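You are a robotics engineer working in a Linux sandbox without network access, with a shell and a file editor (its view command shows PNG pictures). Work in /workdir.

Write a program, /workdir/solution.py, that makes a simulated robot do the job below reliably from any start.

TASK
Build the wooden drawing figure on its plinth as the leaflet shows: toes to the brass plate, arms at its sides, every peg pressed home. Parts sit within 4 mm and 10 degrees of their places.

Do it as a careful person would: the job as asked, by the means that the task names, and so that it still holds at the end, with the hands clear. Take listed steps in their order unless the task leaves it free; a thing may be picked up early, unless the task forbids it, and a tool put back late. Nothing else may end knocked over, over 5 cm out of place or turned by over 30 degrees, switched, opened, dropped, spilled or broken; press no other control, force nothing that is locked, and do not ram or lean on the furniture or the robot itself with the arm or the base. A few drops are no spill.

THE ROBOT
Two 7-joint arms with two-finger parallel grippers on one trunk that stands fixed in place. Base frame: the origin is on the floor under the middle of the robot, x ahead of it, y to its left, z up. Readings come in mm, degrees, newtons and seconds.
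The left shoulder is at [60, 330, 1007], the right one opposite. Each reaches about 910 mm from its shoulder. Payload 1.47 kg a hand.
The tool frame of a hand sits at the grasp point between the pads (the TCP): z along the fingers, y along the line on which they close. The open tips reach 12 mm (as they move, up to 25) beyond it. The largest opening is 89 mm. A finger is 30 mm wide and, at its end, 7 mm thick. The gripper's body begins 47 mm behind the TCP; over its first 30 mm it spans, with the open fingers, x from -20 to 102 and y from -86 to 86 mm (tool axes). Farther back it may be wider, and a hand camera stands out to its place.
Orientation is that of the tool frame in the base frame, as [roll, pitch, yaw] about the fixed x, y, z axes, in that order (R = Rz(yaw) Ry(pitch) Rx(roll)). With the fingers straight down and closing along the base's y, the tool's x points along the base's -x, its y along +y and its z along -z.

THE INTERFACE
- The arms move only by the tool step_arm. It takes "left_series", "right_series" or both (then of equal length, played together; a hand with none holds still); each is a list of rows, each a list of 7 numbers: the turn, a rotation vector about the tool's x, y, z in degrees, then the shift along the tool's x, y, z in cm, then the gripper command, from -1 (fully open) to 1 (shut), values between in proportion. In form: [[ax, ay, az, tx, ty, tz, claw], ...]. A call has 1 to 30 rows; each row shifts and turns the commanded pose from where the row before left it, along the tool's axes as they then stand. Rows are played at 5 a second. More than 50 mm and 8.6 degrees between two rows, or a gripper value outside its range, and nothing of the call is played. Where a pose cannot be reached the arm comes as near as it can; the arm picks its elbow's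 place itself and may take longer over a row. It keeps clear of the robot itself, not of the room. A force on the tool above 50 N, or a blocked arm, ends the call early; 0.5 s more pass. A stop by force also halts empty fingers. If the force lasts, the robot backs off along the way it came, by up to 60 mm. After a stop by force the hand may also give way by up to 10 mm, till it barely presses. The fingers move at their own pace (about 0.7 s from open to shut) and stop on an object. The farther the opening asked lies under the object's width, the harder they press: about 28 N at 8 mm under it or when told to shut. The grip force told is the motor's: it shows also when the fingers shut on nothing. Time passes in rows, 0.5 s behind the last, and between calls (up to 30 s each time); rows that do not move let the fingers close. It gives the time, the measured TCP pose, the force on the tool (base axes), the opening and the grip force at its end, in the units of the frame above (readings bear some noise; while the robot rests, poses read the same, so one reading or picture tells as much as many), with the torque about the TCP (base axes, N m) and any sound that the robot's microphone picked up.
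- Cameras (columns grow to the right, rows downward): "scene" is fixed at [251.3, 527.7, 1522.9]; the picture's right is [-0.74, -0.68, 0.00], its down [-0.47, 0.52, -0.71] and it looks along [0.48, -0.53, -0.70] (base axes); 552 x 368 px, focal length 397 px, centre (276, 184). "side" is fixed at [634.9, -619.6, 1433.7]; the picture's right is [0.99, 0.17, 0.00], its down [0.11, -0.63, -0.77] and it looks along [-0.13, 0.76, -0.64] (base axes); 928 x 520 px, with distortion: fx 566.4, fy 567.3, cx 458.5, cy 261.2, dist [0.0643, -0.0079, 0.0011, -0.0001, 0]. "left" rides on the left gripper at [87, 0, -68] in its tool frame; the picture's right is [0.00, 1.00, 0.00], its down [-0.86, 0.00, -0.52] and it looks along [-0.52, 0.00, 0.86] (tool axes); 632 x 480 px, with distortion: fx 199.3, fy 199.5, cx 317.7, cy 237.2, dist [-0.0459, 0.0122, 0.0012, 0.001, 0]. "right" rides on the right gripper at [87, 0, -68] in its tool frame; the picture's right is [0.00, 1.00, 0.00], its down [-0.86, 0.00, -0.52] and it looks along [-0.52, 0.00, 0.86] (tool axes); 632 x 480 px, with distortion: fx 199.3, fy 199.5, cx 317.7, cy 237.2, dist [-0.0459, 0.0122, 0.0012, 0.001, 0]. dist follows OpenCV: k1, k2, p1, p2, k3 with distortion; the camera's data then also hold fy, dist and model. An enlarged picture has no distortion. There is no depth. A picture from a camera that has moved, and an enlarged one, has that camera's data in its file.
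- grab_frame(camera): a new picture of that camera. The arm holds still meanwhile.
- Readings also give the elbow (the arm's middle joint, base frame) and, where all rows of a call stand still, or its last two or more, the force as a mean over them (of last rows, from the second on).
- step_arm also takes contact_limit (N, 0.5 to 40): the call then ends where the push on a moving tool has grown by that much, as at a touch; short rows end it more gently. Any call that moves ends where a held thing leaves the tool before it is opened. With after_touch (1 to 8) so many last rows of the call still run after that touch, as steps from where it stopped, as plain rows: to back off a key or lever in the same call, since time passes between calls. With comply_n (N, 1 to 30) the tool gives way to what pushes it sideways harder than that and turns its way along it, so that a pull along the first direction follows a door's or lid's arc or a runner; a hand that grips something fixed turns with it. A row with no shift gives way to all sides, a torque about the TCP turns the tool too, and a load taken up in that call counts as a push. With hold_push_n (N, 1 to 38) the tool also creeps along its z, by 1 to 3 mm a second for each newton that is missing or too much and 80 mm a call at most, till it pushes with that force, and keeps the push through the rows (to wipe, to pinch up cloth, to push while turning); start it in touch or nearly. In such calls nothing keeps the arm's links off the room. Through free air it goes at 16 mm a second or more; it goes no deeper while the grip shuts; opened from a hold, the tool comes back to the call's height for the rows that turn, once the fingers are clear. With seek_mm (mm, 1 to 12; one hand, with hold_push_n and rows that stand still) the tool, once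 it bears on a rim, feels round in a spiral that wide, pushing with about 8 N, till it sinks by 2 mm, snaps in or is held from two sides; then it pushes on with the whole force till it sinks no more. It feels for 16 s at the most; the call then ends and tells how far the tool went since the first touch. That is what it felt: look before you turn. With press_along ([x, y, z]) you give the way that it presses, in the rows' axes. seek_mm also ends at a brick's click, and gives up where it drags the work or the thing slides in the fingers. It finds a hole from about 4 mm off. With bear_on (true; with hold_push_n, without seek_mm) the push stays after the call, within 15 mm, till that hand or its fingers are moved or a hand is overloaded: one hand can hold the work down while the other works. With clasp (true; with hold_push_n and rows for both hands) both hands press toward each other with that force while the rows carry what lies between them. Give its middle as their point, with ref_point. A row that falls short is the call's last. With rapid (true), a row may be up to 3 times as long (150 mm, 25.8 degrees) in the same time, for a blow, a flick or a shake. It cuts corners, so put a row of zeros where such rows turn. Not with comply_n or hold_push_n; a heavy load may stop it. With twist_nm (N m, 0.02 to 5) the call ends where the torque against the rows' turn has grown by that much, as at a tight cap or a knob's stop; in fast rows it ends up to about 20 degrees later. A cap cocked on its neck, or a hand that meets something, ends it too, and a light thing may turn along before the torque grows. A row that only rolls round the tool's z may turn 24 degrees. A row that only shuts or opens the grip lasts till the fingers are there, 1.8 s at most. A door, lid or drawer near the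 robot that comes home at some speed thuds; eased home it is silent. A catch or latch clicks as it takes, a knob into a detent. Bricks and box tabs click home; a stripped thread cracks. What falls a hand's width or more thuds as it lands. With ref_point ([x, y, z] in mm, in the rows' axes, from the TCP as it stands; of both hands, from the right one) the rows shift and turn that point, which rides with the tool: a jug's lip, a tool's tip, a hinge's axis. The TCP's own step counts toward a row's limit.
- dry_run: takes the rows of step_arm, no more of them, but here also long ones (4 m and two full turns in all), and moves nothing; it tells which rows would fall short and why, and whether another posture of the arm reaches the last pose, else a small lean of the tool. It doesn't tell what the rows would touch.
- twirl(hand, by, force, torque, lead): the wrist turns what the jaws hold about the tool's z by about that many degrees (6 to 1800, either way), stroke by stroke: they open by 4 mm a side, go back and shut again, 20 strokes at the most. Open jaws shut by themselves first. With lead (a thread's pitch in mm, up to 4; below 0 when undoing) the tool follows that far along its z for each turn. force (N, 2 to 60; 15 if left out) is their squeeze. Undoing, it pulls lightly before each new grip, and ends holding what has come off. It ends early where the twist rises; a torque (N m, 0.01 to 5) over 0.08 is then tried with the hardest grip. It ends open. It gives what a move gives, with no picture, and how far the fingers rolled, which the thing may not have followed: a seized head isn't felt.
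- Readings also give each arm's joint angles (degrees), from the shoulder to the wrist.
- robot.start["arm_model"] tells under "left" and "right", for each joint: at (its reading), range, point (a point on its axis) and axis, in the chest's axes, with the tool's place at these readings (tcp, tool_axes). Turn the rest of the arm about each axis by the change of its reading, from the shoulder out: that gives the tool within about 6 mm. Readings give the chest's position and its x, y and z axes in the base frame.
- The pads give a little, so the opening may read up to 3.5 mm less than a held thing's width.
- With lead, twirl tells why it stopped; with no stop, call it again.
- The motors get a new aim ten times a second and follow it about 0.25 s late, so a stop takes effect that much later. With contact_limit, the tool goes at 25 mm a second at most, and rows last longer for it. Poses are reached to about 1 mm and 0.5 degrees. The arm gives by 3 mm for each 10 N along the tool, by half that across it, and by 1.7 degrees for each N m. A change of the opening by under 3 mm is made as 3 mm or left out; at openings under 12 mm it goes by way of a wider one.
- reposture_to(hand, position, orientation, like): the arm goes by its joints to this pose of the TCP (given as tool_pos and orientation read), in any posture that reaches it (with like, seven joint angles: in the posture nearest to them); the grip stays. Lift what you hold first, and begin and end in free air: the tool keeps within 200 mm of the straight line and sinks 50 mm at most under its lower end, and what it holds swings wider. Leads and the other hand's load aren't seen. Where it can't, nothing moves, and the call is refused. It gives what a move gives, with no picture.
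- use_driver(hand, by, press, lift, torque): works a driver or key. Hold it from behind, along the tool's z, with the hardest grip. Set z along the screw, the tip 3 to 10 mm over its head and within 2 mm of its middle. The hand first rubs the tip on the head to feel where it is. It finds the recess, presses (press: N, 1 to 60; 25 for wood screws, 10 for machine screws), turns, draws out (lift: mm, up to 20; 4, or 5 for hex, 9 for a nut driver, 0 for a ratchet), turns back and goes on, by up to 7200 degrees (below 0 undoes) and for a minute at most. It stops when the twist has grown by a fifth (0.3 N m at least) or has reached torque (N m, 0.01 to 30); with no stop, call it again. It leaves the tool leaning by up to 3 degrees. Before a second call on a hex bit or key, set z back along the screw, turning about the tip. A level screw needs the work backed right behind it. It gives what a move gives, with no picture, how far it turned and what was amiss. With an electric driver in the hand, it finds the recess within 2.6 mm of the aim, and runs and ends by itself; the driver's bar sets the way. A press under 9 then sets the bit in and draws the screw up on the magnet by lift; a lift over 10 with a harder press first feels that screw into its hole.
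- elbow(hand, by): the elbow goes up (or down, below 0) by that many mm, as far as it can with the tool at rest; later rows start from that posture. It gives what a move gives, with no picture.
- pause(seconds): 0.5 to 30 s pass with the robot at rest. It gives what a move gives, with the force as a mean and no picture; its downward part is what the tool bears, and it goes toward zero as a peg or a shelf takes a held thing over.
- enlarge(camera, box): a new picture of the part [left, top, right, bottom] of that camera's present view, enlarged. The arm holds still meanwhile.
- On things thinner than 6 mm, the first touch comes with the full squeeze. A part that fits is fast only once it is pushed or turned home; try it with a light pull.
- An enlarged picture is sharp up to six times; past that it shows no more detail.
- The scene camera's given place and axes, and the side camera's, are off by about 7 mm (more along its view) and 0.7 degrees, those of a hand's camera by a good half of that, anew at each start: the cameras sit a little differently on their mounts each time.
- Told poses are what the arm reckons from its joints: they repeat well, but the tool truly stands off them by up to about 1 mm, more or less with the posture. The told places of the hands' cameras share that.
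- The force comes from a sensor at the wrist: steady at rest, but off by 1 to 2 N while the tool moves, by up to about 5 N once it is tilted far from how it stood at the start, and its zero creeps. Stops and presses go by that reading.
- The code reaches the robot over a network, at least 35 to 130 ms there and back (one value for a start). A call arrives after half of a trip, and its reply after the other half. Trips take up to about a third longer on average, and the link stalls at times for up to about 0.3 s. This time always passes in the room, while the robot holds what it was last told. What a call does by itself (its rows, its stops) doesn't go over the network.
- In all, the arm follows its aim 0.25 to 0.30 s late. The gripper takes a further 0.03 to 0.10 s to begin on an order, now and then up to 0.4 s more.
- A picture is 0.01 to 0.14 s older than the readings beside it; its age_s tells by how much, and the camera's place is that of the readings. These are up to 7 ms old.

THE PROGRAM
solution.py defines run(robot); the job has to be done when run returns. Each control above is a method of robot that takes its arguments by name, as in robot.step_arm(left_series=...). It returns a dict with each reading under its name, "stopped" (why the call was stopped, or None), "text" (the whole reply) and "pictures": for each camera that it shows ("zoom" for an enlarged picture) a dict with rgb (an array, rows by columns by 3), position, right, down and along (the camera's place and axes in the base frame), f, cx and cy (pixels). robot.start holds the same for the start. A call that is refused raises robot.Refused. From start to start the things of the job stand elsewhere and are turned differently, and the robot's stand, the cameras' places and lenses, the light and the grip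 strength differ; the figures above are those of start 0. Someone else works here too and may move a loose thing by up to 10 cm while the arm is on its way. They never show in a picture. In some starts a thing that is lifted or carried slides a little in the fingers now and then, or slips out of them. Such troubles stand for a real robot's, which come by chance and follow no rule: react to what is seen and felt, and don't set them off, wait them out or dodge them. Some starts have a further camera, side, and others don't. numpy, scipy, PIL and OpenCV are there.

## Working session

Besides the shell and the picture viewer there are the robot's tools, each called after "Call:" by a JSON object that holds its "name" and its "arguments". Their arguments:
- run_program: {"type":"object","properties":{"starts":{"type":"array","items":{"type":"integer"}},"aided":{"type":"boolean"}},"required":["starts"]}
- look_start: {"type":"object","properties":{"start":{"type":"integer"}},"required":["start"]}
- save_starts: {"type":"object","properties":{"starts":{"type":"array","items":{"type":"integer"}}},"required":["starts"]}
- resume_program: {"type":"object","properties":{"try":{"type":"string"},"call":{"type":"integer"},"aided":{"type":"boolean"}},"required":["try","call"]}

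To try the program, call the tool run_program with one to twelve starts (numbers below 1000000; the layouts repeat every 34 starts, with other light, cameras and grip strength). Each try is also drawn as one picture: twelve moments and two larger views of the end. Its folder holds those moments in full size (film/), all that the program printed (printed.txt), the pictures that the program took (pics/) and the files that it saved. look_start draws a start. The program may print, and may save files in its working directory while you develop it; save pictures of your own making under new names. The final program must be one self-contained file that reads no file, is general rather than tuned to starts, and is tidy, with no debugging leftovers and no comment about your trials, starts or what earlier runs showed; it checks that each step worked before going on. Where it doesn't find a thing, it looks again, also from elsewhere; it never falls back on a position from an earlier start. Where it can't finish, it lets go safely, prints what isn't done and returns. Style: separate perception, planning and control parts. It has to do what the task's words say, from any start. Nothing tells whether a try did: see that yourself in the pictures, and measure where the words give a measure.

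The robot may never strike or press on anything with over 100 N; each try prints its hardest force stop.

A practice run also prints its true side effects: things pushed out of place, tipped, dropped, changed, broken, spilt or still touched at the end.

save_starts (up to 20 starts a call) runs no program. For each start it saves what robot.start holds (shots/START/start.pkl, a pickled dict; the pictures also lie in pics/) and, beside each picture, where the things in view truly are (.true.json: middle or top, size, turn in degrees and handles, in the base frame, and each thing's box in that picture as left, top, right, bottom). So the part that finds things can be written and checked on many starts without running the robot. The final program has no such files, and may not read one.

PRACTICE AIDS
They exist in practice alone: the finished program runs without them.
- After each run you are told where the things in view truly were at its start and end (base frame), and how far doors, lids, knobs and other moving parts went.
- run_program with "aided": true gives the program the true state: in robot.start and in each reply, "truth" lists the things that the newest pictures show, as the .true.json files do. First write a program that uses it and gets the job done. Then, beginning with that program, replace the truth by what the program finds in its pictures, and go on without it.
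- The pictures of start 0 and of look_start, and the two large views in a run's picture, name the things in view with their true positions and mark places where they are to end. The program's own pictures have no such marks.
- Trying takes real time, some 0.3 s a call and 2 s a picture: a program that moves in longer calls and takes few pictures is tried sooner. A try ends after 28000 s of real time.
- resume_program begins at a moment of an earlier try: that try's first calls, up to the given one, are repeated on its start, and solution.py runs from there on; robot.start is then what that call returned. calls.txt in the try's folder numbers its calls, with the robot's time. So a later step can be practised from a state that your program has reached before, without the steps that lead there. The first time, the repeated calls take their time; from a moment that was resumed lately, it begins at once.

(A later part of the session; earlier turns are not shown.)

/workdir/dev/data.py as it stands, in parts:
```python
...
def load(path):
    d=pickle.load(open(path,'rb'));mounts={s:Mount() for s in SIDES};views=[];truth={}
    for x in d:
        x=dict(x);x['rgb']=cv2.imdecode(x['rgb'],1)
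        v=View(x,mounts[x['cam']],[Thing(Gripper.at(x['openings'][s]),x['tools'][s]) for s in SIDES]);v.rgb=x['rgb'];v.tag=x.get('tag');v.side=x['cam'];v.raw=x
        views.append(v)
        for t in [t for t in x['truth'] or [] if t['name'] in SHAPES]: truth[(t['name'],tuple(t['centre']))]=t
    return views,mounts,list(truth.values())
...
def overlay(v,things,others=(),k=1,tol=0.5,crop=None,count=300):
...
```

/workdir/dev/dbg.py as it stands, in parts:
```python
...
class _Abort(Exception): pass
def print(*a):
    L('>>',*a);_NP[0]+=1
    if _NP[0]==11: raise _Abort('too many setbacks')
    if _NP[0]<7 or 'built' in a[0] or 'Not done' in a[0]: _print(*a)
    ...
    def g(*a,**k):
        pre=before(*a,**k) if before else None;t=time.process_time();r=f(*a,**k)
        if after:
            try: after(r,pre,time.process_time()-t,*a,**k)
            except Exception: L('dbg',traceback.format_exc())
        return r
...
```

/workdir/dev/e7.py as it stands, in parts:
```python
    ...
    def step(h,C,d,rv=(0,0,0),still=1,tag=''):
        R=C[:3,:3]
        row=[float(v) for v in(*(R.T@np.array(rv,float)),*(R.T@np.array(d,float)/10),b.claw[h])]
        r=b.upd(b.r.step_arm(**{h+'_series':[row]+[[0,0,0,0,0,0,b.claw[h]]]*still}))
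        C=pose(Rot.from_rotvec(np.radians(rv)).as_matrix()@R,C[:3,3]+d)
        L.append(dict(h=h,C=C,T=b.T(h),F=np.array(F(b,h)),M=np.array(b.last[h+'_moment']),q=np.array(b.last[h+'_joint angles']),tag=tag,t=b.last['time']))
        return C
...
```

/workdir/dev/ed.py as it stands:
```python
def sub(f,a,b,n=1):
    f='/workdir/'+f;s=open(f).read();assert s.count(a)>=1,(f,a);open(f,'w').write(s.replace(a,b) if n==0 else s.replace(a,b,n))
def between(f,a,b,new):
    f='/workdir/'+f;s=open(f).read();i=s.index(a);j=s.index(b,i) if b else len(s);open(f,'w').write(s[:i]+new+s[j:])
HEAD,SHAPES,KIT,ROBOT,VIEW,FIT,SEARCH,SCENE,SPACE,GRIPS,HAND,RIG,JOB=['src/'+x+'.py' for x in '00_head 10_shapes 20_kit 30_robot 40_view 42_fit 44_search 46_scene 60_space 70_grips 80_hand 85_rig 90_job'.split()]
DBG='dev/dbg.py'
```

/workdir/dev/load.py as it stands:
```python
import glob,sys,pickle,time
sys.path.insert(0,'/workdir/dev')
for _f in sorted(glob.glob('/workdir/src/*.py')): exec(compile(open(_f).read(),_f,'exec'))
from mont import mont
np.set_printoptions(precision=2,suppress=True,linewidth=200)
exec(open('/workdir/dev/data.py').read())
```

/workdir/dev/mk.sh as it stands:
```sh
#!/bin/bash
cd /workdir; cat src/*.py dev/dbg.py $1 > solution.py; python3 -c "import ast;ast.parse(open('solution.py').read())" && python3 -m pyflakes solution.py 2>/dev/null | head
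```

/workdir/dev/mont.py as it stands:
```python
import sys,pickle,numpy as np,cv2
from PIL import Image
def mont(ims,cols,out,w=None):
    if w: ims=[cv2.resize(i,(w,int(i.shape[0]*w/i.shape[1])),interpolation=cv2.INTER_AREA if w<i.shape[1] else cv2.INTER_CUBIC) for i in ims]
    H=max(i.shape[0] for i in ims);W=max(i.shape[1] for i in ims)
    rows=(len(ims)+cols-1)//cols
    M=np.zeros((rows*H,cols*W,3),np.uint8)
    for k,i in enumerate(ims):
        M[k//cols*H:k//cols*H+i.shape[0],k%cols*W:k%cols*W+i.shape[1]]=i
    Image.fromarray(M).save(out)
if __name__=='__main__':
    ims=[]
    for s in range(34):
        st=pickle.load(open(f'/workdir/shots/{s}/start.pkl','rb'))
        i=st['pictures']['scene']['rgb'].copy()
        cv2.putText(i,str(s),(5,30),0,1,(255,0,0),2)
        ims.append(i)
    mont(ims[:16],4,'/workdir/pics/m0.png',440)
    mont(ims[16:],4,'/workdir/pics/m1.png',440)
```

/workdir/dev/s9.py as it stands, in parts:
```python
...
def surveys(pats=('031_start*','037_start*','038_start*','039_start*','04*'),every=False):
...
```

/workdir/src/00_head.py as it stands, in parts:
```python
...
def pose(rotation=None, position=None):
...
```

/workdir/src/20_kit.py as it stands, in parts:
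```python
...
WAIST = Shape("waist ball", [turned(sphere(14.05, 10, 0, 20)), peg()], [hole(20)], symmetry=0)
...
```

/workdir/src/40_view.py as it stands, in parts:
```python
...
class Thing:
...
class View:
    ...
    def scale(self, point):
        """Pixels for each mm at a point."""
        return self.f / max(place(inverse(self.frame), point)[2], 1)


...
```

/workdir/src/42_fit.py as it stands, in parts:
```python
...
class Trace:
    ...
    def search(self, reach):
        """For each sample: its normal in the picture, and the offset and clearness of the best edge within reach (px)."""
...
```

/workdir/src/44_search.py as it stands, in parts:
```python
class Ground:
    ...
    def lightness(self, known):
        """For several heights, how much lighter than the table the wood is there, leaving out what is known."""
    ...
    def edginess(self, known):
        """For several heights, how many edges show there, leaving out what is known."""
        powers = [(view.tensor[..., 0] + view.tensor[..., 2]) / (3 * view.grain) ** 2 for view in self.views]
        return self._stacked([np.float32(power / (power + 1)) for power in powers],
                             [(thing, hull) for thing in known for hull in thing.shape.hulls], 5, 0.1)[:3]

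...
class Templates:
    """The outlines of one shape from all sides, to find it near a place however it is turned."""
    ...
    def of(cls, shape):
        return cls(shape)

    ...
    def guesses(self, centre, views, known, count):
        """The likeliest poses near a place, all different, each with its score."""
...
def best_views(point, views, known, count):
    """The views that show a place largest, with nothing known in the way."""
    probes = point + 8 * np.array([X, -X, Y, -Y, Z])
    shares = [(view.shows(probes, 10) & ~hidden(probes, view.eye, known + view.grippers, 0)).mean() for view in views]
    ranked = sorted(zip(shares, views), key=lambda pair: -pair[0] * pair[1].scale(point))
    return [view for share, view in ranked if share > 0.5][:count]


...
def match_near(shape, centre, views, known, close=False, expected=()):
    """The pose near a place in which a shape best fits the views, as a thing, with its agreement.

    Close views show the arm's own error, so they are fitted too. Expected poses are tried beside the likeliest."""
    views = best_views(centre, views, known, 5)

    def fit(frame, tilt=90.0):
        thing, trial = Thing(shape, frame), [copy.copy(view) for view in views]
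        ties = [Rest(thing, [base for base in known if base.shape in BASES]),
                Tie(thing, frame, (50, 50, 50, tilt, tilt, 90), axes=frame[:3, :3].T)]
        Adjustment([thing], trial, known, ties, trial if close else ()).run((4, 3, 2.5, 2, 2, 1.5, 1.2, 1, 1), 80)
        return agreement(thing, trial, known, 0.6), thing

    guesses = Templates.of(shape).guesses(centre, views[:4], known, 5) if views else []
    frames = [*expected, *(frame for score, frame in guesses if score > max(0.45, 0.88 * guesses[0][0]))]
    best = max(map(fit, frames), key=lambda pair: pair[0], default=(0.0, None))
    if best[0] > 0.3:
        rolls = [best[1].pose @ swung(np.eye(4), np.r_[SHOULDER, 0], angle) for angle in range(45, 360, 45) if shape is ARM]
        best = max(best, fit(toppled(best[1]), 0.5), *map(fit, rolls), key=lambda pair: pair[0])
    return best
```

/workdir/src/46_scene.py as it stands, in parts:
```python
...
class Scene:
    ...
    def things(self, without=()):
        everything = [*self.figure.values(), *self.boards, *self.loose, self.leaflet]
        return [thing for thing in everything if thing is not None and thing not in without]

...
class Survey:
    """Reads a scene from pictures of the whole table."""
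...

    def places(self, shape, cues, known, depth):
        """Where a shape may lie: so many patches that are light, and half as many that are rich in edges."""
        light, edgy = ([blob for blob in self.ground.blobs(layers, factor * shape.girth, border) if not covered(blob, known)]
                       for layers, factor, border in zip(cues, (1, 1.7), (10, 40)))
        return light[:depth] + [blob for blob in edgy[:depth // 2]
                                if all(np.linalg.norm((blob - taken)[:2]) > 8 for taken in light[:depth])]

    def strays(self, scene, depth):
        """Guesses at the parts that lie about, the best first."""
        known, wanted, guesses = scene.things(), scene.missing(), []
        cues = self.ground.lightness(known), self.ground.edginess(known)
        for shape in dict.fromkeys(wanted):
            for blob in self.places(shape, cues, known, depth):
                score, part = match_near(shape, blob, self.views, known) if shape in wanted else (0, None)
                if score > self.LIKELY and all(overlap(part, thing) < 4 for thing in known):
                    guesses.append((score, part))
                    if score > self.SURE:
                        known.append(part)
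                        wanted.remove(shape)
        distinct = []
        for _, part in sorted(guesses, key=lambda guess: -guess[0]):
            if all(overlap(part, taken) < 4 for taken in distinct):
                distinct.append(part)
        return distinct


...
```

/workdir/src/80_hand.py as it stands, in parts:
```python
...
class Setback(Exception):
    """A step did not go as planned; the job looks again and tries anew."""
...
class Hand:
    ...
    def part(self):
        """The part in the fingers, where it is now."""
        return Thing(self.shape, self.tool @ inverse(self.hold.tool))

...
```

```bash
cd /workdir; cat > dev/s14.py <<'E'
exec(open('/workdir/dev/load.py').read());exec(open('/workdir/dev/s9.py').read())
from PIL import Image
for k,(name,views,sc,true) in enumerate(surveys(('040_start87',))):
    S=Survey(views);known=sc.things()
    sh,c=[t for t in true if t[0] is WAIST][0]
    vs=best_views(c,views,known,5)
    print(name,[(v.n,round(v.scale(c),2)) for v in vs],[round(s,2) for s,f in Templates.of(sh).guesses(c,vs[:4],known,5)])
    for v in vs: print('   ',v.n,[round(s,2) for s,f in Templates.of(sh).guesses(c,[v],known,2)])
    if k==0:
        ims=[cv2.resize(overlay(v,[],known,k=4,crop=(c,45)),(300,300)) for v in vs]
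        Image.fromarray(np.hstack(ims)).save('/tmp/o.png')
E
python3 dev/s14.py; cat src/90_job.py | sed -n 1,175p
```

```text
040_start87#0 [(5, np.float64(1.02)), (6, np.float64(1.0)), (7, np.float64(0.97)), (8, np.float64(0.87)), (3, np.float64(0.71))] [0.43, 0.35, 0.33, 0.32, 0.32]
    5 [0.51, 0.41]
    6 [0.47, 0.39]
    7 [0.43, 0.41]
    8 [0.41, 0.41]
    3 [0.79, 0.73]
040_start87#1 [(88, np.float64(1.07)), (87, np.float64(0.96)), (89, np.float64(0.93)), (90, np.float64(0.88)), (86, np.float64(0.71))] [0.4, 0.35, 0.32, 0.32, 0.32]
    88 [0.48, 0.42]
    87 [0.44, 0.37]
    89 [0.4, 0.4]
    90 [0.42, 0.41]
    86 [0.74, 0.69]
040_start87#2 [(95, np.float64(1.09)), (96, np.float64(0.97)), (97, np.float64(0.91)), (98, np.float64(0.85)), (94, np.float64(0.65))] [0.42, 0.38, 0.35, 0.34, 0.34]
    95 [0.53, 0.5]
    96 [0.45, 0.37]
    97 [0.44, 0.43]
    98 [0.41, 0.38]
    94 [0.75, 0.69]


class Job:
    """Builds the figure step by step, checking each move, and tries anew after a setback."""

    TRIES = 8  # for each step
    SEEN = 0.4  # the agreement from which a part counts as being where it is expected
    ASKEW = 6.0  # the angle from which a part is turned straight
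    SEARCH = [0 * Z, 0 * Z] + [1.8 * bearing(angle) for angle in (0, 180, 60, 240, 120, 300)]  # aims around a hole

    def __init__(self, robot):
        self.rig = Rig(robot)
        self.hands = self.rig.hands
        self.scene = None
        self.pressed = {"plinth"}  # the places whose pegs are home
        self.doubts = []  # parts that may have moved a little
        self.lost = True  # whether the whole table has to be looked over
        self.surveys = 0
        self.failed_grips = []

    def run(self):
        for shape in dict.fromkeys(step.shape for step in STEPS):
            steps, self.failed_grips = [step for step in STEPS if step.shape is shape], []
            for _ in range(self.TRIES * len(steps) + 1):
                waiting = [step for step in steps if step.name not in self.pressed]
                if not waiting:
                    break
                try:
                    self.update(steps)
                    self.advance(max(waiting, key=self._urgency))
                except Setback as setback:
                    print(f"{shape.name}: {setback}")
                    self.recover()
            else:
                break
        self.finish()

    def _urgency(self, step):
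        """Of two like steps, one that is begun comes first, then the one farther from the robot."""
        return step.name in self.scene.figure, self.scene.target(step)[0, 3]

    def advance(self, step):
        if step.name not in self.scene.figure:
            hand = next((hand for hand in self.hands.values() if hand.shape is step.shape), None) or self.fetch(step)
            if hand is None:
                return
            self.insert(*self.ready_to_place(hand, step), step)
        self.check(step)
        if step.name in self.pressed:
            return
        if abs(self.scene.askew(step, self.scene.figure[step.name])) > self.ASKEW:
            self.straighten(step)
        else:
            self.press_from_above(step)

    def fetch(self, step):
        """Gives the hand that has picked up a part for a step; None where the part was only laid into the open."""
        parts = [part for part in self.scene.loose if part.shape is step.shape]
        if not parts:
            raise Setback("it was not found")
        part, stance, only_move = Planner(self.scene, step).pick(parts, self.failed_grips)
        if part is None:
            self.lost = True
            raise Setback("there is no way to take it")
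        hand = self.pick_up(part, stance, only_move)
        if not only_move:
            return hand
        if in_the_open(self.rig.relief, part.middle):
            return self.lay_down(hand, [self.rig.random.choice((-45, 0, 45))])  # so that it comes to rest in another way
        return self.lay_down(hand)

    # ---- looking

    def _map(self, without=()):
        self.rig.relief = Relief(self.scene.things(without))

    def update(self, steps):
        """Brings the scene up to date as far as is needed."""
        while self.doubts and not self.lost:
            part = self.doubts.pop()
            self.lost = not self.inspect(part, [part.shape])
        if not self.lost:
            at_hand = [part.shape for part in self.scene.loose] + [hand.shape for hand in self.hands.values()]
            self.lost = steps[0].shape not in at_hand and any(step.name not in self.scene.figure for step in steps)
        if self.lost:
            self.survey()
        self._map()

    def survey(self):
        """Looks over the whole table and then closely at each part that seems to lie about."""
        rig, before = self.rig, self.scene
        rig.relief = Relief(UNSEEN + (before.things() if before else []))
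        views, fingers = [], []
        for side in SIDES:
            views += rig.tour(side, min(25 * self.surveys, 60))
            if before is None:
                fingers.append(rig.fingers(side))
                fit_mount(*fingers[-1])
        self.surveys += 1
        survey = Survey(views)
        scene = survey.fixtures(fingers)
        if scene is None:
            raise Setback("the plinth or a board was not found")
        scene.held = [hand.shape for hand in self.hands.values()]
        unconfirmed = survey.known_parts(scene, before, self.pressed)
        settle(scene.things([scene.leaflet]), views, loose_views=views, fingers=fingers)
        guesses = unconfirmed + self.doubts + survey.strays(scene, min(5 + 5 * self.surveys, 30))
        self.scene, self.doubts, self.lost = scene, [], False
        self._map()
        for guess in guesses:
            if scene.missing() and not covered(guess.middle, scene.things()):
                self.inspect(guess, scene.missing())

    def inspect(self, guess, shapes):
        """Looks from two sides at a place where a part may lie, and enters the part that is there in the scene."""
        rig, known, point, views = self.rig, self.scene.things(), guess.middle, []
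        probes = point + 9 * np.array([X, -X, Y, -Y, Z])
        span = 50 + 2.2 * max(shape.radius for shape in shapes)
        for side in SIDES if point[1] > 0 else SIDES[::-1]:
            rig.park(other(side))
            while len(views) < 2 and rig.observe(side, probes, known, (40, 55, 70), [view.eye for view in views]):
                views.append(rig.picture(side, point, span))
            if len(views) == 2:
                break
        score, part = max((match_near(shape, point, views, known, True, [guess.pose] * (shape is guess.shape))
                           for shape in set(shapes)), key=lambda pair: pair[0])
        if score < 0.6 or any(overlap(part, thing) > 3 for thing in known):
            return False
        self.scene.loose.append(part)
        self._map()
        return True

    def measure_hold(self, hand, views):
        """Finds how the part really sits in the fingers."""
        part = hand.part
        if hand.opening < 3:
            raise Setback("it slipped out of the fingers")
        score = fit_held(part, hand.tool, views, self.scene.things())
        if not (hand.holds(hand.hold.width) if score is None else score > self.SEEN):
            raise Setback("it does not show in the fingers")
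        hand.hold.tool = inverse(part.pose) @ hand.tool

    def _own_view(self, hand):
        part = hand.part
        centre = part.middle if hand.shape is not ARM else place(part.pose, (12, 0, -20))
        return self.rig.picture(hand.side, centre, min(2 * hand.shape.radius, 80) + 35)

    # ---- handling

    def _approach(self, part, stance):
        """Brings the open hand over a part and looks at it. Gives the tool pose for taking it; None if it is not there."""
        rig, hand, expected = self.rig, self.hands[stance.side], part.pose
        rig.withdraw(hand.side)
        hand.grip(stance.opening)
        rig.come_over(hand.side, stance.tool, 40)
        hand.rest()
        score = recheck(part, [rig.picture(hand.side, part.middle, 2 * part.shape.radius + 35)], self.scene.things())
        distance, angle = unlike(part.shape, part.pose, expected)
        return corrected(stance.tool, part.pose @ inverse(expected)) if score > self.SEEN and distance < 5 and angle < 10 else None

    @staticmethod
    def _close_on(hand, tool):
        hand.move(shifted(tool, (hand.aim[2, 3] - tool[2, 3]) * Z))
        if hand.creep(tool, 5):
            if hand.tool[2, 3] > tool[2, 3] + 2:
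                raise Setback("the fingers met something on their way down")
            hand.glide(shifted(hand.aim, 1.5 * Z))
        hand.grip(0)

    def pick_up(self, part, stance, rough):
        rig, hand = self.rig, self.hands[stance.side]
        tool = self._approach(part, stance)
        self.scene.loose.remove(part)
        self.doubts.append(part)
        if tool is None:
```

View /tmp/o.png

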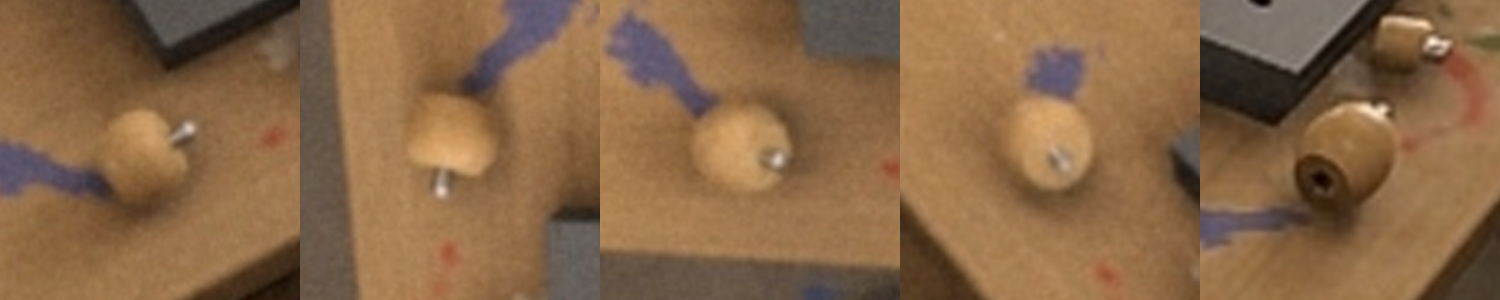

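```bash
cd /workdir; cat > /tmp/e.py <<'E'
exec(open('/workdir/dev/ed.py').read())
sub(SEARCH,"score > max(0.45, 0.88 * guesses[0][0])","score > max(0.36, 0.88 * guesses[0][0])")
E
python3 /tmp/e.py; python3 dev/s12.py "('040_start87',)" | head -3; cat > dev/s14.py <<'E'
exec(open('/workdir/dev/load.py').read());exec(open('/workdir/dev/s9.py').read())
for k,(name,views,sc,true) in enumerate(surveys(eval(sys.argv[1]))):
    if k%2!=int(sys.argv[2]) or not true: continue
    S=Survey(views);known=sc.things();out=[]
    for sh,c in true:
        vs=best_views(c,views,known,5);g=Templates.of(sh).guesses(c,vs[:4],known,1)
        s,p=match_near(sh,c,views,known)
        out.append('%s %.2f/%.2f'%(sh.name[:5],g[0][0] if g else 0,s))
    print(name[4:],' '.join(out),flush=True)
E
(python3 dev/s14.py "('039_start*','040_start*')" 0 > /tmp/a0.txt & python3 dev/s14.py "('039_start*','040_start*')" 1 > /tmp/a1.txt; wait); cat /tmp/a0.txt /tmp/a1.txt | tr ' ' '\n' | grep / | sort | head -20 | tr '\n' ' '; echo; cat /tmp/a0.txt /tmp/a1.txt | tr ' ' '\n' | grep / | sort -t/ -k2 | head -20 | tr '\n' ' '; cat /tmp/a0.txt /tmp/a1.txt | tr ' ' '\n' | grep -c /
```

```text
start87#0 n 6 shin #3(1) | shin #0(1) | thigh #2(1) | waist ball #5(1) | chest #1(1) | neck #4(1) t 12
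start87#1 n 3 waist ball #2(1) | chest #0(1) | neck #1(1) t 9
start87#2 n 5 waist ball #3(1) | chest #0(1) | neck #2(1) t 9
0.40/0.47 0.42/0.44 0.43/0.47 0.49/0.42 0.54/0.43 0.58/0.44 0.58/0.63 0.59/0.53 0.60/0.56 0.61/0.43 0.63/0.54 0.63/0.62 0.64/0.55 0.65/0.42 0.65/0.48 0.65/0.63 0.66/0.46 0.66/0.48 0.66/0.52 0.66/0.55 
0.76/0.35 0.49/0.42 0.65/0.42 0.54/0.43 0.61/0.43 0.42/0.44 0.58/0.44 0.68/0.44 0.70/0.44 0.66/0.46 0.76/0.46 0.40/0.47 0.43/0.47 0.70/0.47 0.71/0.47 0.73/0.47 0.65/0.48 0.66/0.48 0.67/0.49 0.73/0.50 169
```

```bash
cd /workdir; sed -n 175,451p src/90_job.py
```

```text
        if tool is None:
            raise Setback("it is not where it was seen")
        self.failed_grips.append(stance.grip)
        self._close_on(hand, tool)
        if not (hand.holds(stance.grip.width) or rough and hand.opening > 0.5 * stance.grip.width):
            hand.grip(stance.opening)
            raise Setback("the fingers did not take it as planned")
        hand.shape, hand.hold = part.shape, Grip(stance.grip.tool, stance.grip.width)
        self.doubts.remove(part)
        self._map()
        if hand.glide(shifted(hand.aim, (PEG + 4) * Z), 4, contact_limit=12):
            raise Setback("it did not come up freely")
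        if part.shape is ARM:
            hand.move(shifted(tool, doorstep(ARM, part.pose)))
        rig.withdraw(hand.side)
        if hand.opening < 3:
            raise Setback("it slipped out of the fingers")
        if rough:
            self.failed_grips.pop()
        return hand

    def lay_down(self, hand, tilts=range(-45, 46, 5)):
        """Lays the held part on a free spot of the table, where it is looked at anew."""
        tool = laying(self.scene, hand.side, hand.hold, hand.shape, hand.tool[:3, 3], tilts)
        if tool is None:
            raise Setback("there is no free spot for it")
        self.rig.come_over(hand.side, tool)
        if hand.creep(tool):
            hand.glide(shifted(hand.aim, 1.0 * Z))
        self.doubts.append(hand.part)
        self.let_go(hand, 10)
        self.rig.withdraw(hand.side)

    @staticmethod
    def let_go(hand, gap):
        hand.grip(max(hand.opening, hand.hold.width) + gap)
        hand.shape = hand.hold = None

    def ready_to_place(self, hand, step):
        """Passes the part to the other hand where that is needed. Gives the hand that is to place it, and its stance."""
        planner = Planner(self.scene, step)
        self.measure_hold(hand, [self._own_view(hand)])
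        for _ in range(4):
            stance = planner.placing(hand.side, hand.hold)
            if stance is not None:
                return hand, stance
            meeting = planner.handover(hand.side, hand.hold, False, 2.2) or planner.handover(hand.side, hand.hold, True, 1)
            if meeting is None:
                break
            hand = self.hand_over(hand, meeting)
        raise Setback("it can't be placed from this grip")

    def hand_over(self, giver, meeting):
        """Gives the hand that holds the part afterwards: still the giver, if the part has slid too far for the plan."""
        rig, taker, grip = self.rig, self.hands[other(giver.side)], meeting.grip

        def grasp(back):
            return giver.part.pose @ grip.tool @ pose(None, -back * Z)

        rig.withdraw(taker.side)
        taker.grip(grip.width + Handover.GAP)
        rig.travel(giver.side, meeting.joints[giver.side])
        rig.travel(taker.side, taker.linkage.follow(meeting.joints[taker.side], grasp(Handover.RUN_UP)), make_way=False)
        start = taker.aim
        try:
            for back in (55, 22):
                taker.move(grasp(back))
                span = min(2 * giver.shape.radius, 80) + 35
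                self.measure_hold(giver, [rig.picture(taker.side, grasp(-15)[:3, 3], span), self._own_view(giver)])
                if Handover.gaps(giver.hold, Handover.extents(grip, -1)[None])[0] < 0.5:
                    return giver
            if taker.creep(grasp(0)) and apart(taker.tool, grasp(0))[0] > 1.5:
                raise Setback("the hands met before the part was reached")
            taker.grip(0)
            if not taker.holds(grip.width):
                raise Setback("the second hand did not take it")
            taker.shape, taker.hold = giver.shape, Grip(grip.tool, grip.width)
            self.let_go(giver, Handover.GAP - 3)
            giver.move(giver.aim @ pose(None, -Handover.RUN_UP * Z))
        finally:
            if taker.shape is None:
                taker.grip(grip.width + Handover.GAP)
                taker.glide(start)
        self.measure_hold(taker, [self._own_view(taker)])
        return taker

    # ---- building

    def _seated_tool(self, hand, step):
        """The tool pose that puts the held part into its place."""
        held = hand.part.pose
        frames = likenesses(step.shape, self.scene.target(step), held)
        return min(frames, key=lambda frame: apart(frame, held)[1]) @ hand.hold.tool

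    def _sight(self, hand, step, sides):
        """Measures the held part and its place in the same pictures. Tells whether the part showed well.

        Beside the hand's own camera, the other one looks from where it is watching and from so many new sides."""
        rig, scene, part, watcher = self.rig, self.scene, hand.part, other(hand.side)
        hole, figure = scene.target(step)[:3, 3], list(scene.figure.values())
        probes = np.vstack([hole + 7 * np.array([X, -X, Y, -Y]) + Z, place(part.pose, np.outer((-7, -3, 2, 8), Z))])
        centre, span = (hole + part.pose[:3, 3]) / 2 + 5 * Z, 80 + 25 * (step.shape.radius > 25)
        views = [rig.picture(side, centre, span) for side in (hand.side, watcher) if side == hand.side or rig.sees(side, centre)]
        for _ in range(sides):
            if rig.observe(watcher, probes, scene.things(), (12, 25, 40), [view.eye for view in views]):
                views.append(rig.picture(watcher, centre, span))
        for view in views[1:]:
            align(view, figure, scene.things() + [part])
        seen = (fit_held(part, hand.tool, views, scene.things(), figure[-2:]) or 0) > self.SEEN
        fit_figure(scene, views, [part])
        if min(agreement(scene.figure[name], views, scene.things() + [part], 0.6) for name in step.bearers) < 0.3:
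            self.lost = True
            raise Setback("the figure is not where it was seen")
        if seen:
            hand.hold.tool = inverse(part.pose) @ hand.tool
        return seen

    def _hover(self, hand, step, sides):
        """Lines the held part up over its hole. Gives the tool pose at which the part is home."""
        for _ in range(4):
            seen, sides = self._sight(hand, step, sides), 1
            seated = self._seated_tool(hand, step)
            if seen and np.linalg.norm((seated - hand.tool)[:2, 3]) < 4 and apart(seated, hand.tool)[1] < 4:
                return seated
            if hand.creep(shifted(seated, (PEG + 12) * Z), 6):
                raise Setback("it met something over its place")
        raise Setback("it can't be lined up with its hole")

    def _enter(self, hand, step, seated):
        """Lowers the peg into its hole, feeling for the way, and presses on it. Tells whether it went in."""
        link, peg = self.rig.link, self.scene.target(step)[:3, 3]
        if hand.creep(shifted(seated, (PEG + 3.5) * Z), 6):
            return False
        hand.rest(2)
        unloaded, snaps = hand.force, link.snaps
        if hand.creep(shifted(seated, 2.5 * Z), 4, 2):
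            hand.press(peg, unloaded, 6.5 if step.shape.swings else 12, seated[2, 3] + 4)
        if hand.opening < 3:
            raise Setback("it slipped out of the fingers")
        if hand.tool[2, 3] > seated[2, 3] + 5:
            return False
        if step.shape.swings and link.snaps == snaps:
            self._square(hand, step)
        if step.shape is not ARM or np.linalg.norm((place(hand.tool, 18 * Z) - peg)[:2]) < 14:
            hand.press(peg, unloaded, 22, seated[2, 3] - 2)
        if link.snaps > snaps:
            self.pressed.add(step.name)
            return True
        hand.hold.tool = inverse(shifted(hand.part.pose, max(peg[2] - hand.part.pose[2, 3], 0) * Z)) @ hand.tool
        return not self._sight(hand, step, 0) or (hand.part.pose - self.scene.target(step))[2, 3] < 4.5

    def _square(self, hand, step):
        """Turns the held part on its peg till it faces as it should. It can't be turned once it has snapped in."""
        for _ in range(3):
            part = self.scene.expected(step)
            part.pose = shifted(part.pose, 2 * Z)
            angle = self.scene.askew(step, part) if self._view_seated(part) > self.SEEN else 0
            if abs(angle) < self.ASKEW / 2:
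                return
            hand.glide(swung(hand.aim, part.pose[:3, 3], angle), 2, contact_limit=8)
            hand.hold.tool = inverse(swung(part.pose, part.pose[:3, 3], angle)) @ hand.tool

    def insert(self, hand, stance, step):
        """Sets the held part's peg into its hole, presses on it and lets go."""
        rig, scene = self.rig, self.scene
        hover = shifted(stance.tool, doorstep(step.shape, stance.frame))
        rig.come_over(hand.side, hover)
        if hand.creep(hover, 6, 5):
            self.lost = True
            raise Setback("it met something over the figure")
        for attempt, offset in enumerate(self.SEARCH):
            if attempt < 2 or attempt % 3 == 2:
                seated = self._hover(hand, step, 1 if rig.sees(other(hand.side), scene.target(step)[:3, 3]) else 2)
            if self._enter(hand, step, shifted(seated, offset)):
                break
            hand.move(shifted(hand.aim, 12 * Z))
        else:
            raise Setback("its peg did not find the hole")
        scene.figure[step.name] = scene.expected(step)
        self.let_go(hand, stance.opening - stance.grip.width)
        self._map()
        rig.withdraw(hand.side)

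    def _view_seated(self, part):
        """Measures a part in its place against the rest of the figure, and gives its agreement."""
        rig, joint, things = self.rig, place(part.pose, 10 * Z), self.scene.things([part]) + [part]
        for side in SIDES:
            if not any(rig.sees(camera, joint) for camera in SIDES):
                rig.observe(side, joint + 15 * np.array([X, -X, Y, -Y]), things, (12, 25, 40))
        views = [rig.picture(side, joint, 100) for side in SIDES if rig.sees(side, joint)]
        rest = [thing for thing in self.scene.figure.values() if thing is not part]
        for view in views:
            align(view, rest, things)
        return fit_seated(part, views, things, rest)

    def check(self, step):
        """Looks whether the part of a step stands in its place, and gives how high it stands over it."""
        part = self.scene.figure[step.name]
        if self._view_seated(part) < 0.3 and step.name not in self.pressed:
            del self.scene.figure[step.name]
            self.lost = True
            raise Setback("it does not stand in its place")
        return (part.pose - self.scene.target(step))[2, 3]

    def straighten(self, step):
        """Takes hold of a part that stands askew and is not yet pressed home, and turns it on its peg."""
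        part = self.scene.figure[step.name]
        stance = twisting(self.scene, part)
        tool = None if stance is None else self._approach(part, stance)
        if tool is None:
            raise Setback("it stands askew and can't be taken")
        hand, peg, angle = self.hands[stance.side], part.pose[:3, 3], self.scene.askew(step, part)
        self._close_on(hand, tool)
        hand.glide(swung(hand.aim, peg, angle), 2, contact_limit=8)
        hand.grip(stance.opening)
        part.pose = swung(part.pose, peg, angle)
        self._map()
        self.rig.withdraw(hand.side)

    def press_from_above(self, step):
        """Presses a part home with the shut fingertips. One that does not snap has to bear the full force and sit flush."""
        rig, scene, part = self.rig, self.scene, self.scene.figure[step.name]
        top, stance = top_of(step.shape), poking(scene, part)
        if stance is None:
            raise Setback("its top can't be reached")
        hand = self.hands[stance.side]
        rig.withdraw(hand.side)
        hand.grip(0)
        rig.come_over(hand.side, stance.tool)
        hand.rest()
        fit_figure(scene, [rig.picture(hand.side, place(part.pose, top - 15 * Z), 110)])
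        tool = shifted(stance.tool, place(part.pose, top) - place(stance.frame, top))
        hand.move(shifted(tool, 8 * Z))
        hand.rest(2)
        unloaded, snaps = hand.force, rig.link.snaps
        hand.creep(shifted(tool, -1 * Z), 4, 2)
        borne = hand.press(place(part.pose, top), unloaded, 30, tool[2, 3] - 6) > 27
        rig.withdraw(hand.side)
        if rig.link.snaps == snaps and (not borne or self.check(step) > 2.5):
            raise Setback("it did not go home")
        self.pressed.add(step.name)

    # ---- ending

    def recover(self, giving_up=False):
        """Gets the hands into free air and empty; a part is kept while it is not known where there is room for it."""
        for hand in self.hands.values():
            try:
                if hand.shape is not None and hand.opening < 3:
                    hand.shape = hand.hold = None
                    self.lost = True
                if self.scene is not None:
                    self.rig.relief = Relief(self.scene.things() + self.doubts)
                self.rig.withdraw(hand.side)
                if hand.shape is not None and (giving_up or not self.lost):
                    self.lay_down(hand)
            except Setback as setback:
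                print(f"while recovering: {setback}")

    def finish(self):
        self.recover(giving_up=True)
        for side in SIDES:
            try:
                self.rig.park(side)
            except Setback as setback:
                print(f"while parking: {setback}")
        faults = [f"{step.name}: {fault}" for step in STEPS for fault in filter(None, [self._fault(step)])]
        print(f"Not done. {'; '.join(faults)}." if faults else "The figure is built.")

    def _fault(self, step):
        if step.name not in self.pressed:
            return "not pressed into its place"
        return "stands askew" if abs(self.scene.askew(step, self.scene.figure[step.name])) > 10 else None


def run(robot):
    Job(robot).run()
```

```bash
cd /workdir; cat > /tmp/e.py <<'E'
exec(open('/workdir/dev/ed.py').read())
sub(SCENE,'''    def places(self, shape, cues, known, depth):''','''    def cues(self, known):
        return self.ground.lightness(known), self.ground.edginess(known)

    def places(self, shape, cues, known, depth):''')
sub(SCENE,'''        cues = self.ground.lightness(known), self.ground.edginess(known)
        for shape''','''        cues = self.cues(known)
        for shape''')
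sub(JOB,'''        self.scene = None
''','''        self.scene = self.overview = None  # what is known, and the latest survey
''')
sub(JOB,'''        parts = [part for part in self.scene.loose if part.shape is step.shape]
        if not parts:
            raise Setback("it was not found")
        part, stance''','''        if all(part.shape is not step.shape for part in self.scene.loose) and not self.search(step.shape):
            raise Setback("it was not found")
        parts = [part for part in self.scene.loose if part.shape is step.shape]
        part, stance''')
sub(JOB,'''        self.scene, self.doubts, self.lost = scene, [], False
''','''        self.scene, self.overview, self.doubts, self.lost = scene, survey, [], False
''')
sub(JOB,'''    def inspect(self, guess, shapes):''','''    def search(self, shape):
        """Looks closely at the patches that stand out from the table, whatever they looked like from afar."""
        known = self.scene.things()
        points = self.overview.places(shape, self.overview.cues(known), known, 2 + 2 * self.surveys)
        return any(self.inspect(Thing(shape, pose(None, point - shape.middle)), [shape]) for point in points[:16])

    def inspect(self, guess, shapes):''')
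E
python3 /tmp/e.py; for s in 84 86 91 114; do echo == $s; grep -n -B7 -A1 ">> " runs/040_start$s/log.txt | grep -v STATE | cut -c1-140 | cut -d' ' -f2- | head -36; done
```

```text
== 84
234 shut left 42.90
238 LAY
251 creep left [-0.3  0.6 -1. ] F [ 0.1 -0.3  0.3] 
280   match foot 0.82 [618. 403. 749.] [613. 402. 749.] lean 94 [26, 27]
280 PLAN foot lean 94 [613. 402. 749.] left HANDOVER cost 12.69 w 8.30 open 24.30 tilt 5 cpu 1
292 recheck foot 0.04 [ 0.7 -0.4 -0. ] [ 0.3  0.2 -0.4] v 28
292 >> foot: it is not where it was seen
310   match foot 0.10 [614. 402. 749.] [615. 401. 749.] lean 94 [29, 30]
--
creep right [-0.   0.5  4.7] F [-0.2 -0.3  1. ] STOP
   ! step_arm heard: snap 
press 9 3.1:2 2.2:6 0.6:9 -3.9:9* -3.8:2 lat 0.4 off [-0.5  0.4]
press 18 2.2:7 2.1:11 1.9:15 1.8:19 -4.5:18 -4.0:2 lat 0.8 off [-0.5  0.2]
seated head 0.84 [-0.1  0.3  0.2] [-0.3 -0.4  0. ] v [159, 160]
check head dz 0.2 yaw 0.0 v 160 0.75 cam [ 0.2  0.4 -0.5]
DONE head
>> The figure is built.
real 1356 cpu 163
== 86
380 creep right [0.3 0.  0.4] F [ 0.1 -0.3  0.5] 
381 shut right 15.20
385 held foot 0.63 [5.5 2.1 2.8] [-10.1  34.8   4.2] v [43] cpu 0
385 handed right
385 placing None
385 HANDOVER [540.  -6. 863.] w 8.30 gap 9.09
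405 held foot 0.32 [-0.3  0.4  0.1] [-4.1  0.7  6.2] v [44, 45] cpu 0
408 >> foot: it does not show in the fingers
408 LAY
--
940 DONE left thigh
940 PLAN pelvis lean 0 [ 568. -165.  770.] right direct cost 4.12 w 35.20 open 51.20 tilt 30 cpu 1
963 recheck pelvis 0.89 [ 0.8  2.  -0.1] [-0.1  0.1 -0.3] v 100
975 creep right [ 0.1 -0.3 -0.7] F [ 0.   0.8 -0.4] 
977 shut right 35.20
980    ! step_arm stopped in row 6 (right hand): the held thing left the tool; the commanded pose is now the measured one
981 >> pelvis: the right hand was held up: stopped in row 6 (right hand): the held thing left the tool; the commanded pose is now the m
recheck neck 0.63 [0.1 0.9 0.9] [ 0.2  1.8 -0.9] v 101
--
creep right [0.3 0.2 4.8] F [-0.1  0.2  1.1] STOP
press 12 3.2:3 2.5:6 1.0:9 -0.1:12 0.2:1 lat 0.4 off [0.2 0. ]
   ! step_arm heard: snap 
press 11 6.2:5 6.1:8 5.9:12 2.3:11* 2.5:1 lat 0.3 off [ 0.3 -0.2]
seated head 0.88 [0.1 0.4 0.3] [ 0.4 -0.  -0. ] v [190, 191]
check head dz 0.3 yaw 0.0 v 191 0.81 cam [ 0.4  0.3 -0.6]
DONE head
>> The figure is built.
real 1580 cpu 186
== 91
447 PLAN shin lean 0 [665. 221. 785.] left direct cost 1.81 w 19.60 open 35.60 tilt 30 cpu 6
464 recheck shin 0.78 [0.2 0.2 0.3] [-0.1 -0.2 -0.4] v 49
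471 creep left [-0.1  0.5  0.2] F [-0.2 -0.7  0. ] 
472 shut left 18.70
475 held shin 0.94 [0.  0.5 0. ] [-0.9  0.2 -0.7] v [50] cpu 0
475 placing ('left', 1.5, array([ 0.4, -0.2, -0.9]))
483    ! reposture_to stopped (left hand): the held thing left the tool; the commanded pose is now the measured one
484 >> shin: the right arm was held up: stopped (left hand): the held thing left the tool; the commanded pose is now the measured one
568 recheck chest 0.82 [ 0.2 -0.8  0.1] [-0.4  0.1  0.1] v 51
--
858 seated thigh 0.80 [ 0.1 -0.1  0.2] [-0.1 -0.3  0. ] v [88, 89]
858 check left thigh dz 0.2 yaw 0.0 v 89 0.86 cam [-0.9 -0.3  0.9]
858 DONE left thigh
858 PLAN thigh lean 85 [734. 286. 751.] left direct cost 8.52 w 23.10 open 30.10 tilt 20 cpu 3
869 recheck thigh 0.89 [-0.9  0.3  0.5] [-0.   0.1 -0.1] v 90
877 creep left [0.8 0.3 4.1] F [-0.1  0.   0.2] STOP
877 >> thigh: the fingers met something on their way down
903   match thigh 0.92 [733. 286. 752.] [733. 286. 752.] lean 85 [91, 92]
--
recheck chest 0.94 [0.2 0.7 0.7] [-0.   0.  -0.1] v 123
creep right [ 0.3 -0.1 -0.2] F [-0.1 -0.2  0.3] 
shut right 53.90
held chest 0.93 [0.1 0.7 0.3] [-0.7 -0.4  1.2] v [124] cpu 0
placing None
HANDOVER [631.  60. 903.] w 33.50 gap 3.20
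   ! reposture_to heard: thud stopped (right hand): the held thing left the tool; the commanded pose is now the measured one
>> chest: the right arm was held up: stopped (right hand): the held thing left the tool; the commanded pose is now the measured one
  match chest 0.95 [ 632. -316.  754.] [ 632. -314.  755.] lean 82 [133, 134]
--
creep right [-0.1  0.7  4.5] F [-0.2  0.   0.8] STOP
   ! step_arm heard: snap 
press 9 3.0:2 2.2:5 1.7:8 0.2:10 -3.9:9* -3.7:1 lat 0.4 off [0.1 0.5]
press 17 2.1:3 1.9:6 2.0:9 1.9:13 1.6:16 0.2:19 -6.0:17 -5.7:2 lat 1.2 off [-0.5 -0. ]
seated head 0.86 [-0.2  0.   0.5] [ 0.6 -1.4  0. ] v [194, 195]
check head dz 0.5 yaw 0.0 v 195 0.81 cam [-0.4  0.4 -0.4]
DONE head
== 114
366 creep left [-0.2  0.7 -0.8] F [-0.3  0.  -0.1] 
368 shut left 30.30
370 held foot 0.94 [-0.9  0.4 -1.1] [ 3.6 -1.8 -1.1] v [29] cpu 0
370 placing None
370 HANDOVER [680.   6. 861.] w 8.30 gap 7.40
377    POSTURE OFF left [ -3.9  -4.6  -1.8   1.  -12.1   2.7  -1.1] from [-3.5 20.9 -8.  90.8  8.2 67.9 58.3] like [ 3.1 31.8 -1.3 87.4 
377    ! reposture_to heard: thud stopped (left hand): the held thing left the tool; the commanded pose is now the measured one
378 >> foot: the left arm was held up: stopped (left hand): the held thing left the tool; the commanded pose is now the measured one
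449 recheck shin 0.73 [ 0.1 -0.2  1. ] [ 0.4 -0.3 -0.1] v 30
--
creep right [0.2 0.  4.2] F [-0.5  0.   1.1] STOP
   ! step_arm heard: snap 
press 9 2.7:3 2.1:6 0.3:9 -4.2:9* -4.1:1 lat 0.8 off [ 0.1 -0.2]
press 18 1.8:6 1.7:10 1.5:14 1.4:17 -0.2:18 -0.1:1 lat 1.0 off [-0.2 -0.2]
seated head 0.81 [ 0.  -0.4  0.4] [ 0.7  0.1 -0. ] v [216, 217]
check head dz 0.4 yaw 0.0 v 217 0.71 cam [-1.   0.2 -0.5]
DONE head
>> The figure is built.
real 1813 cpu 206
```

```bash
cd /workdir; dev/mk.sh; python3 -c "import ast;ast.parse(open('solution.py').read())"
```

```text
(no output)
```

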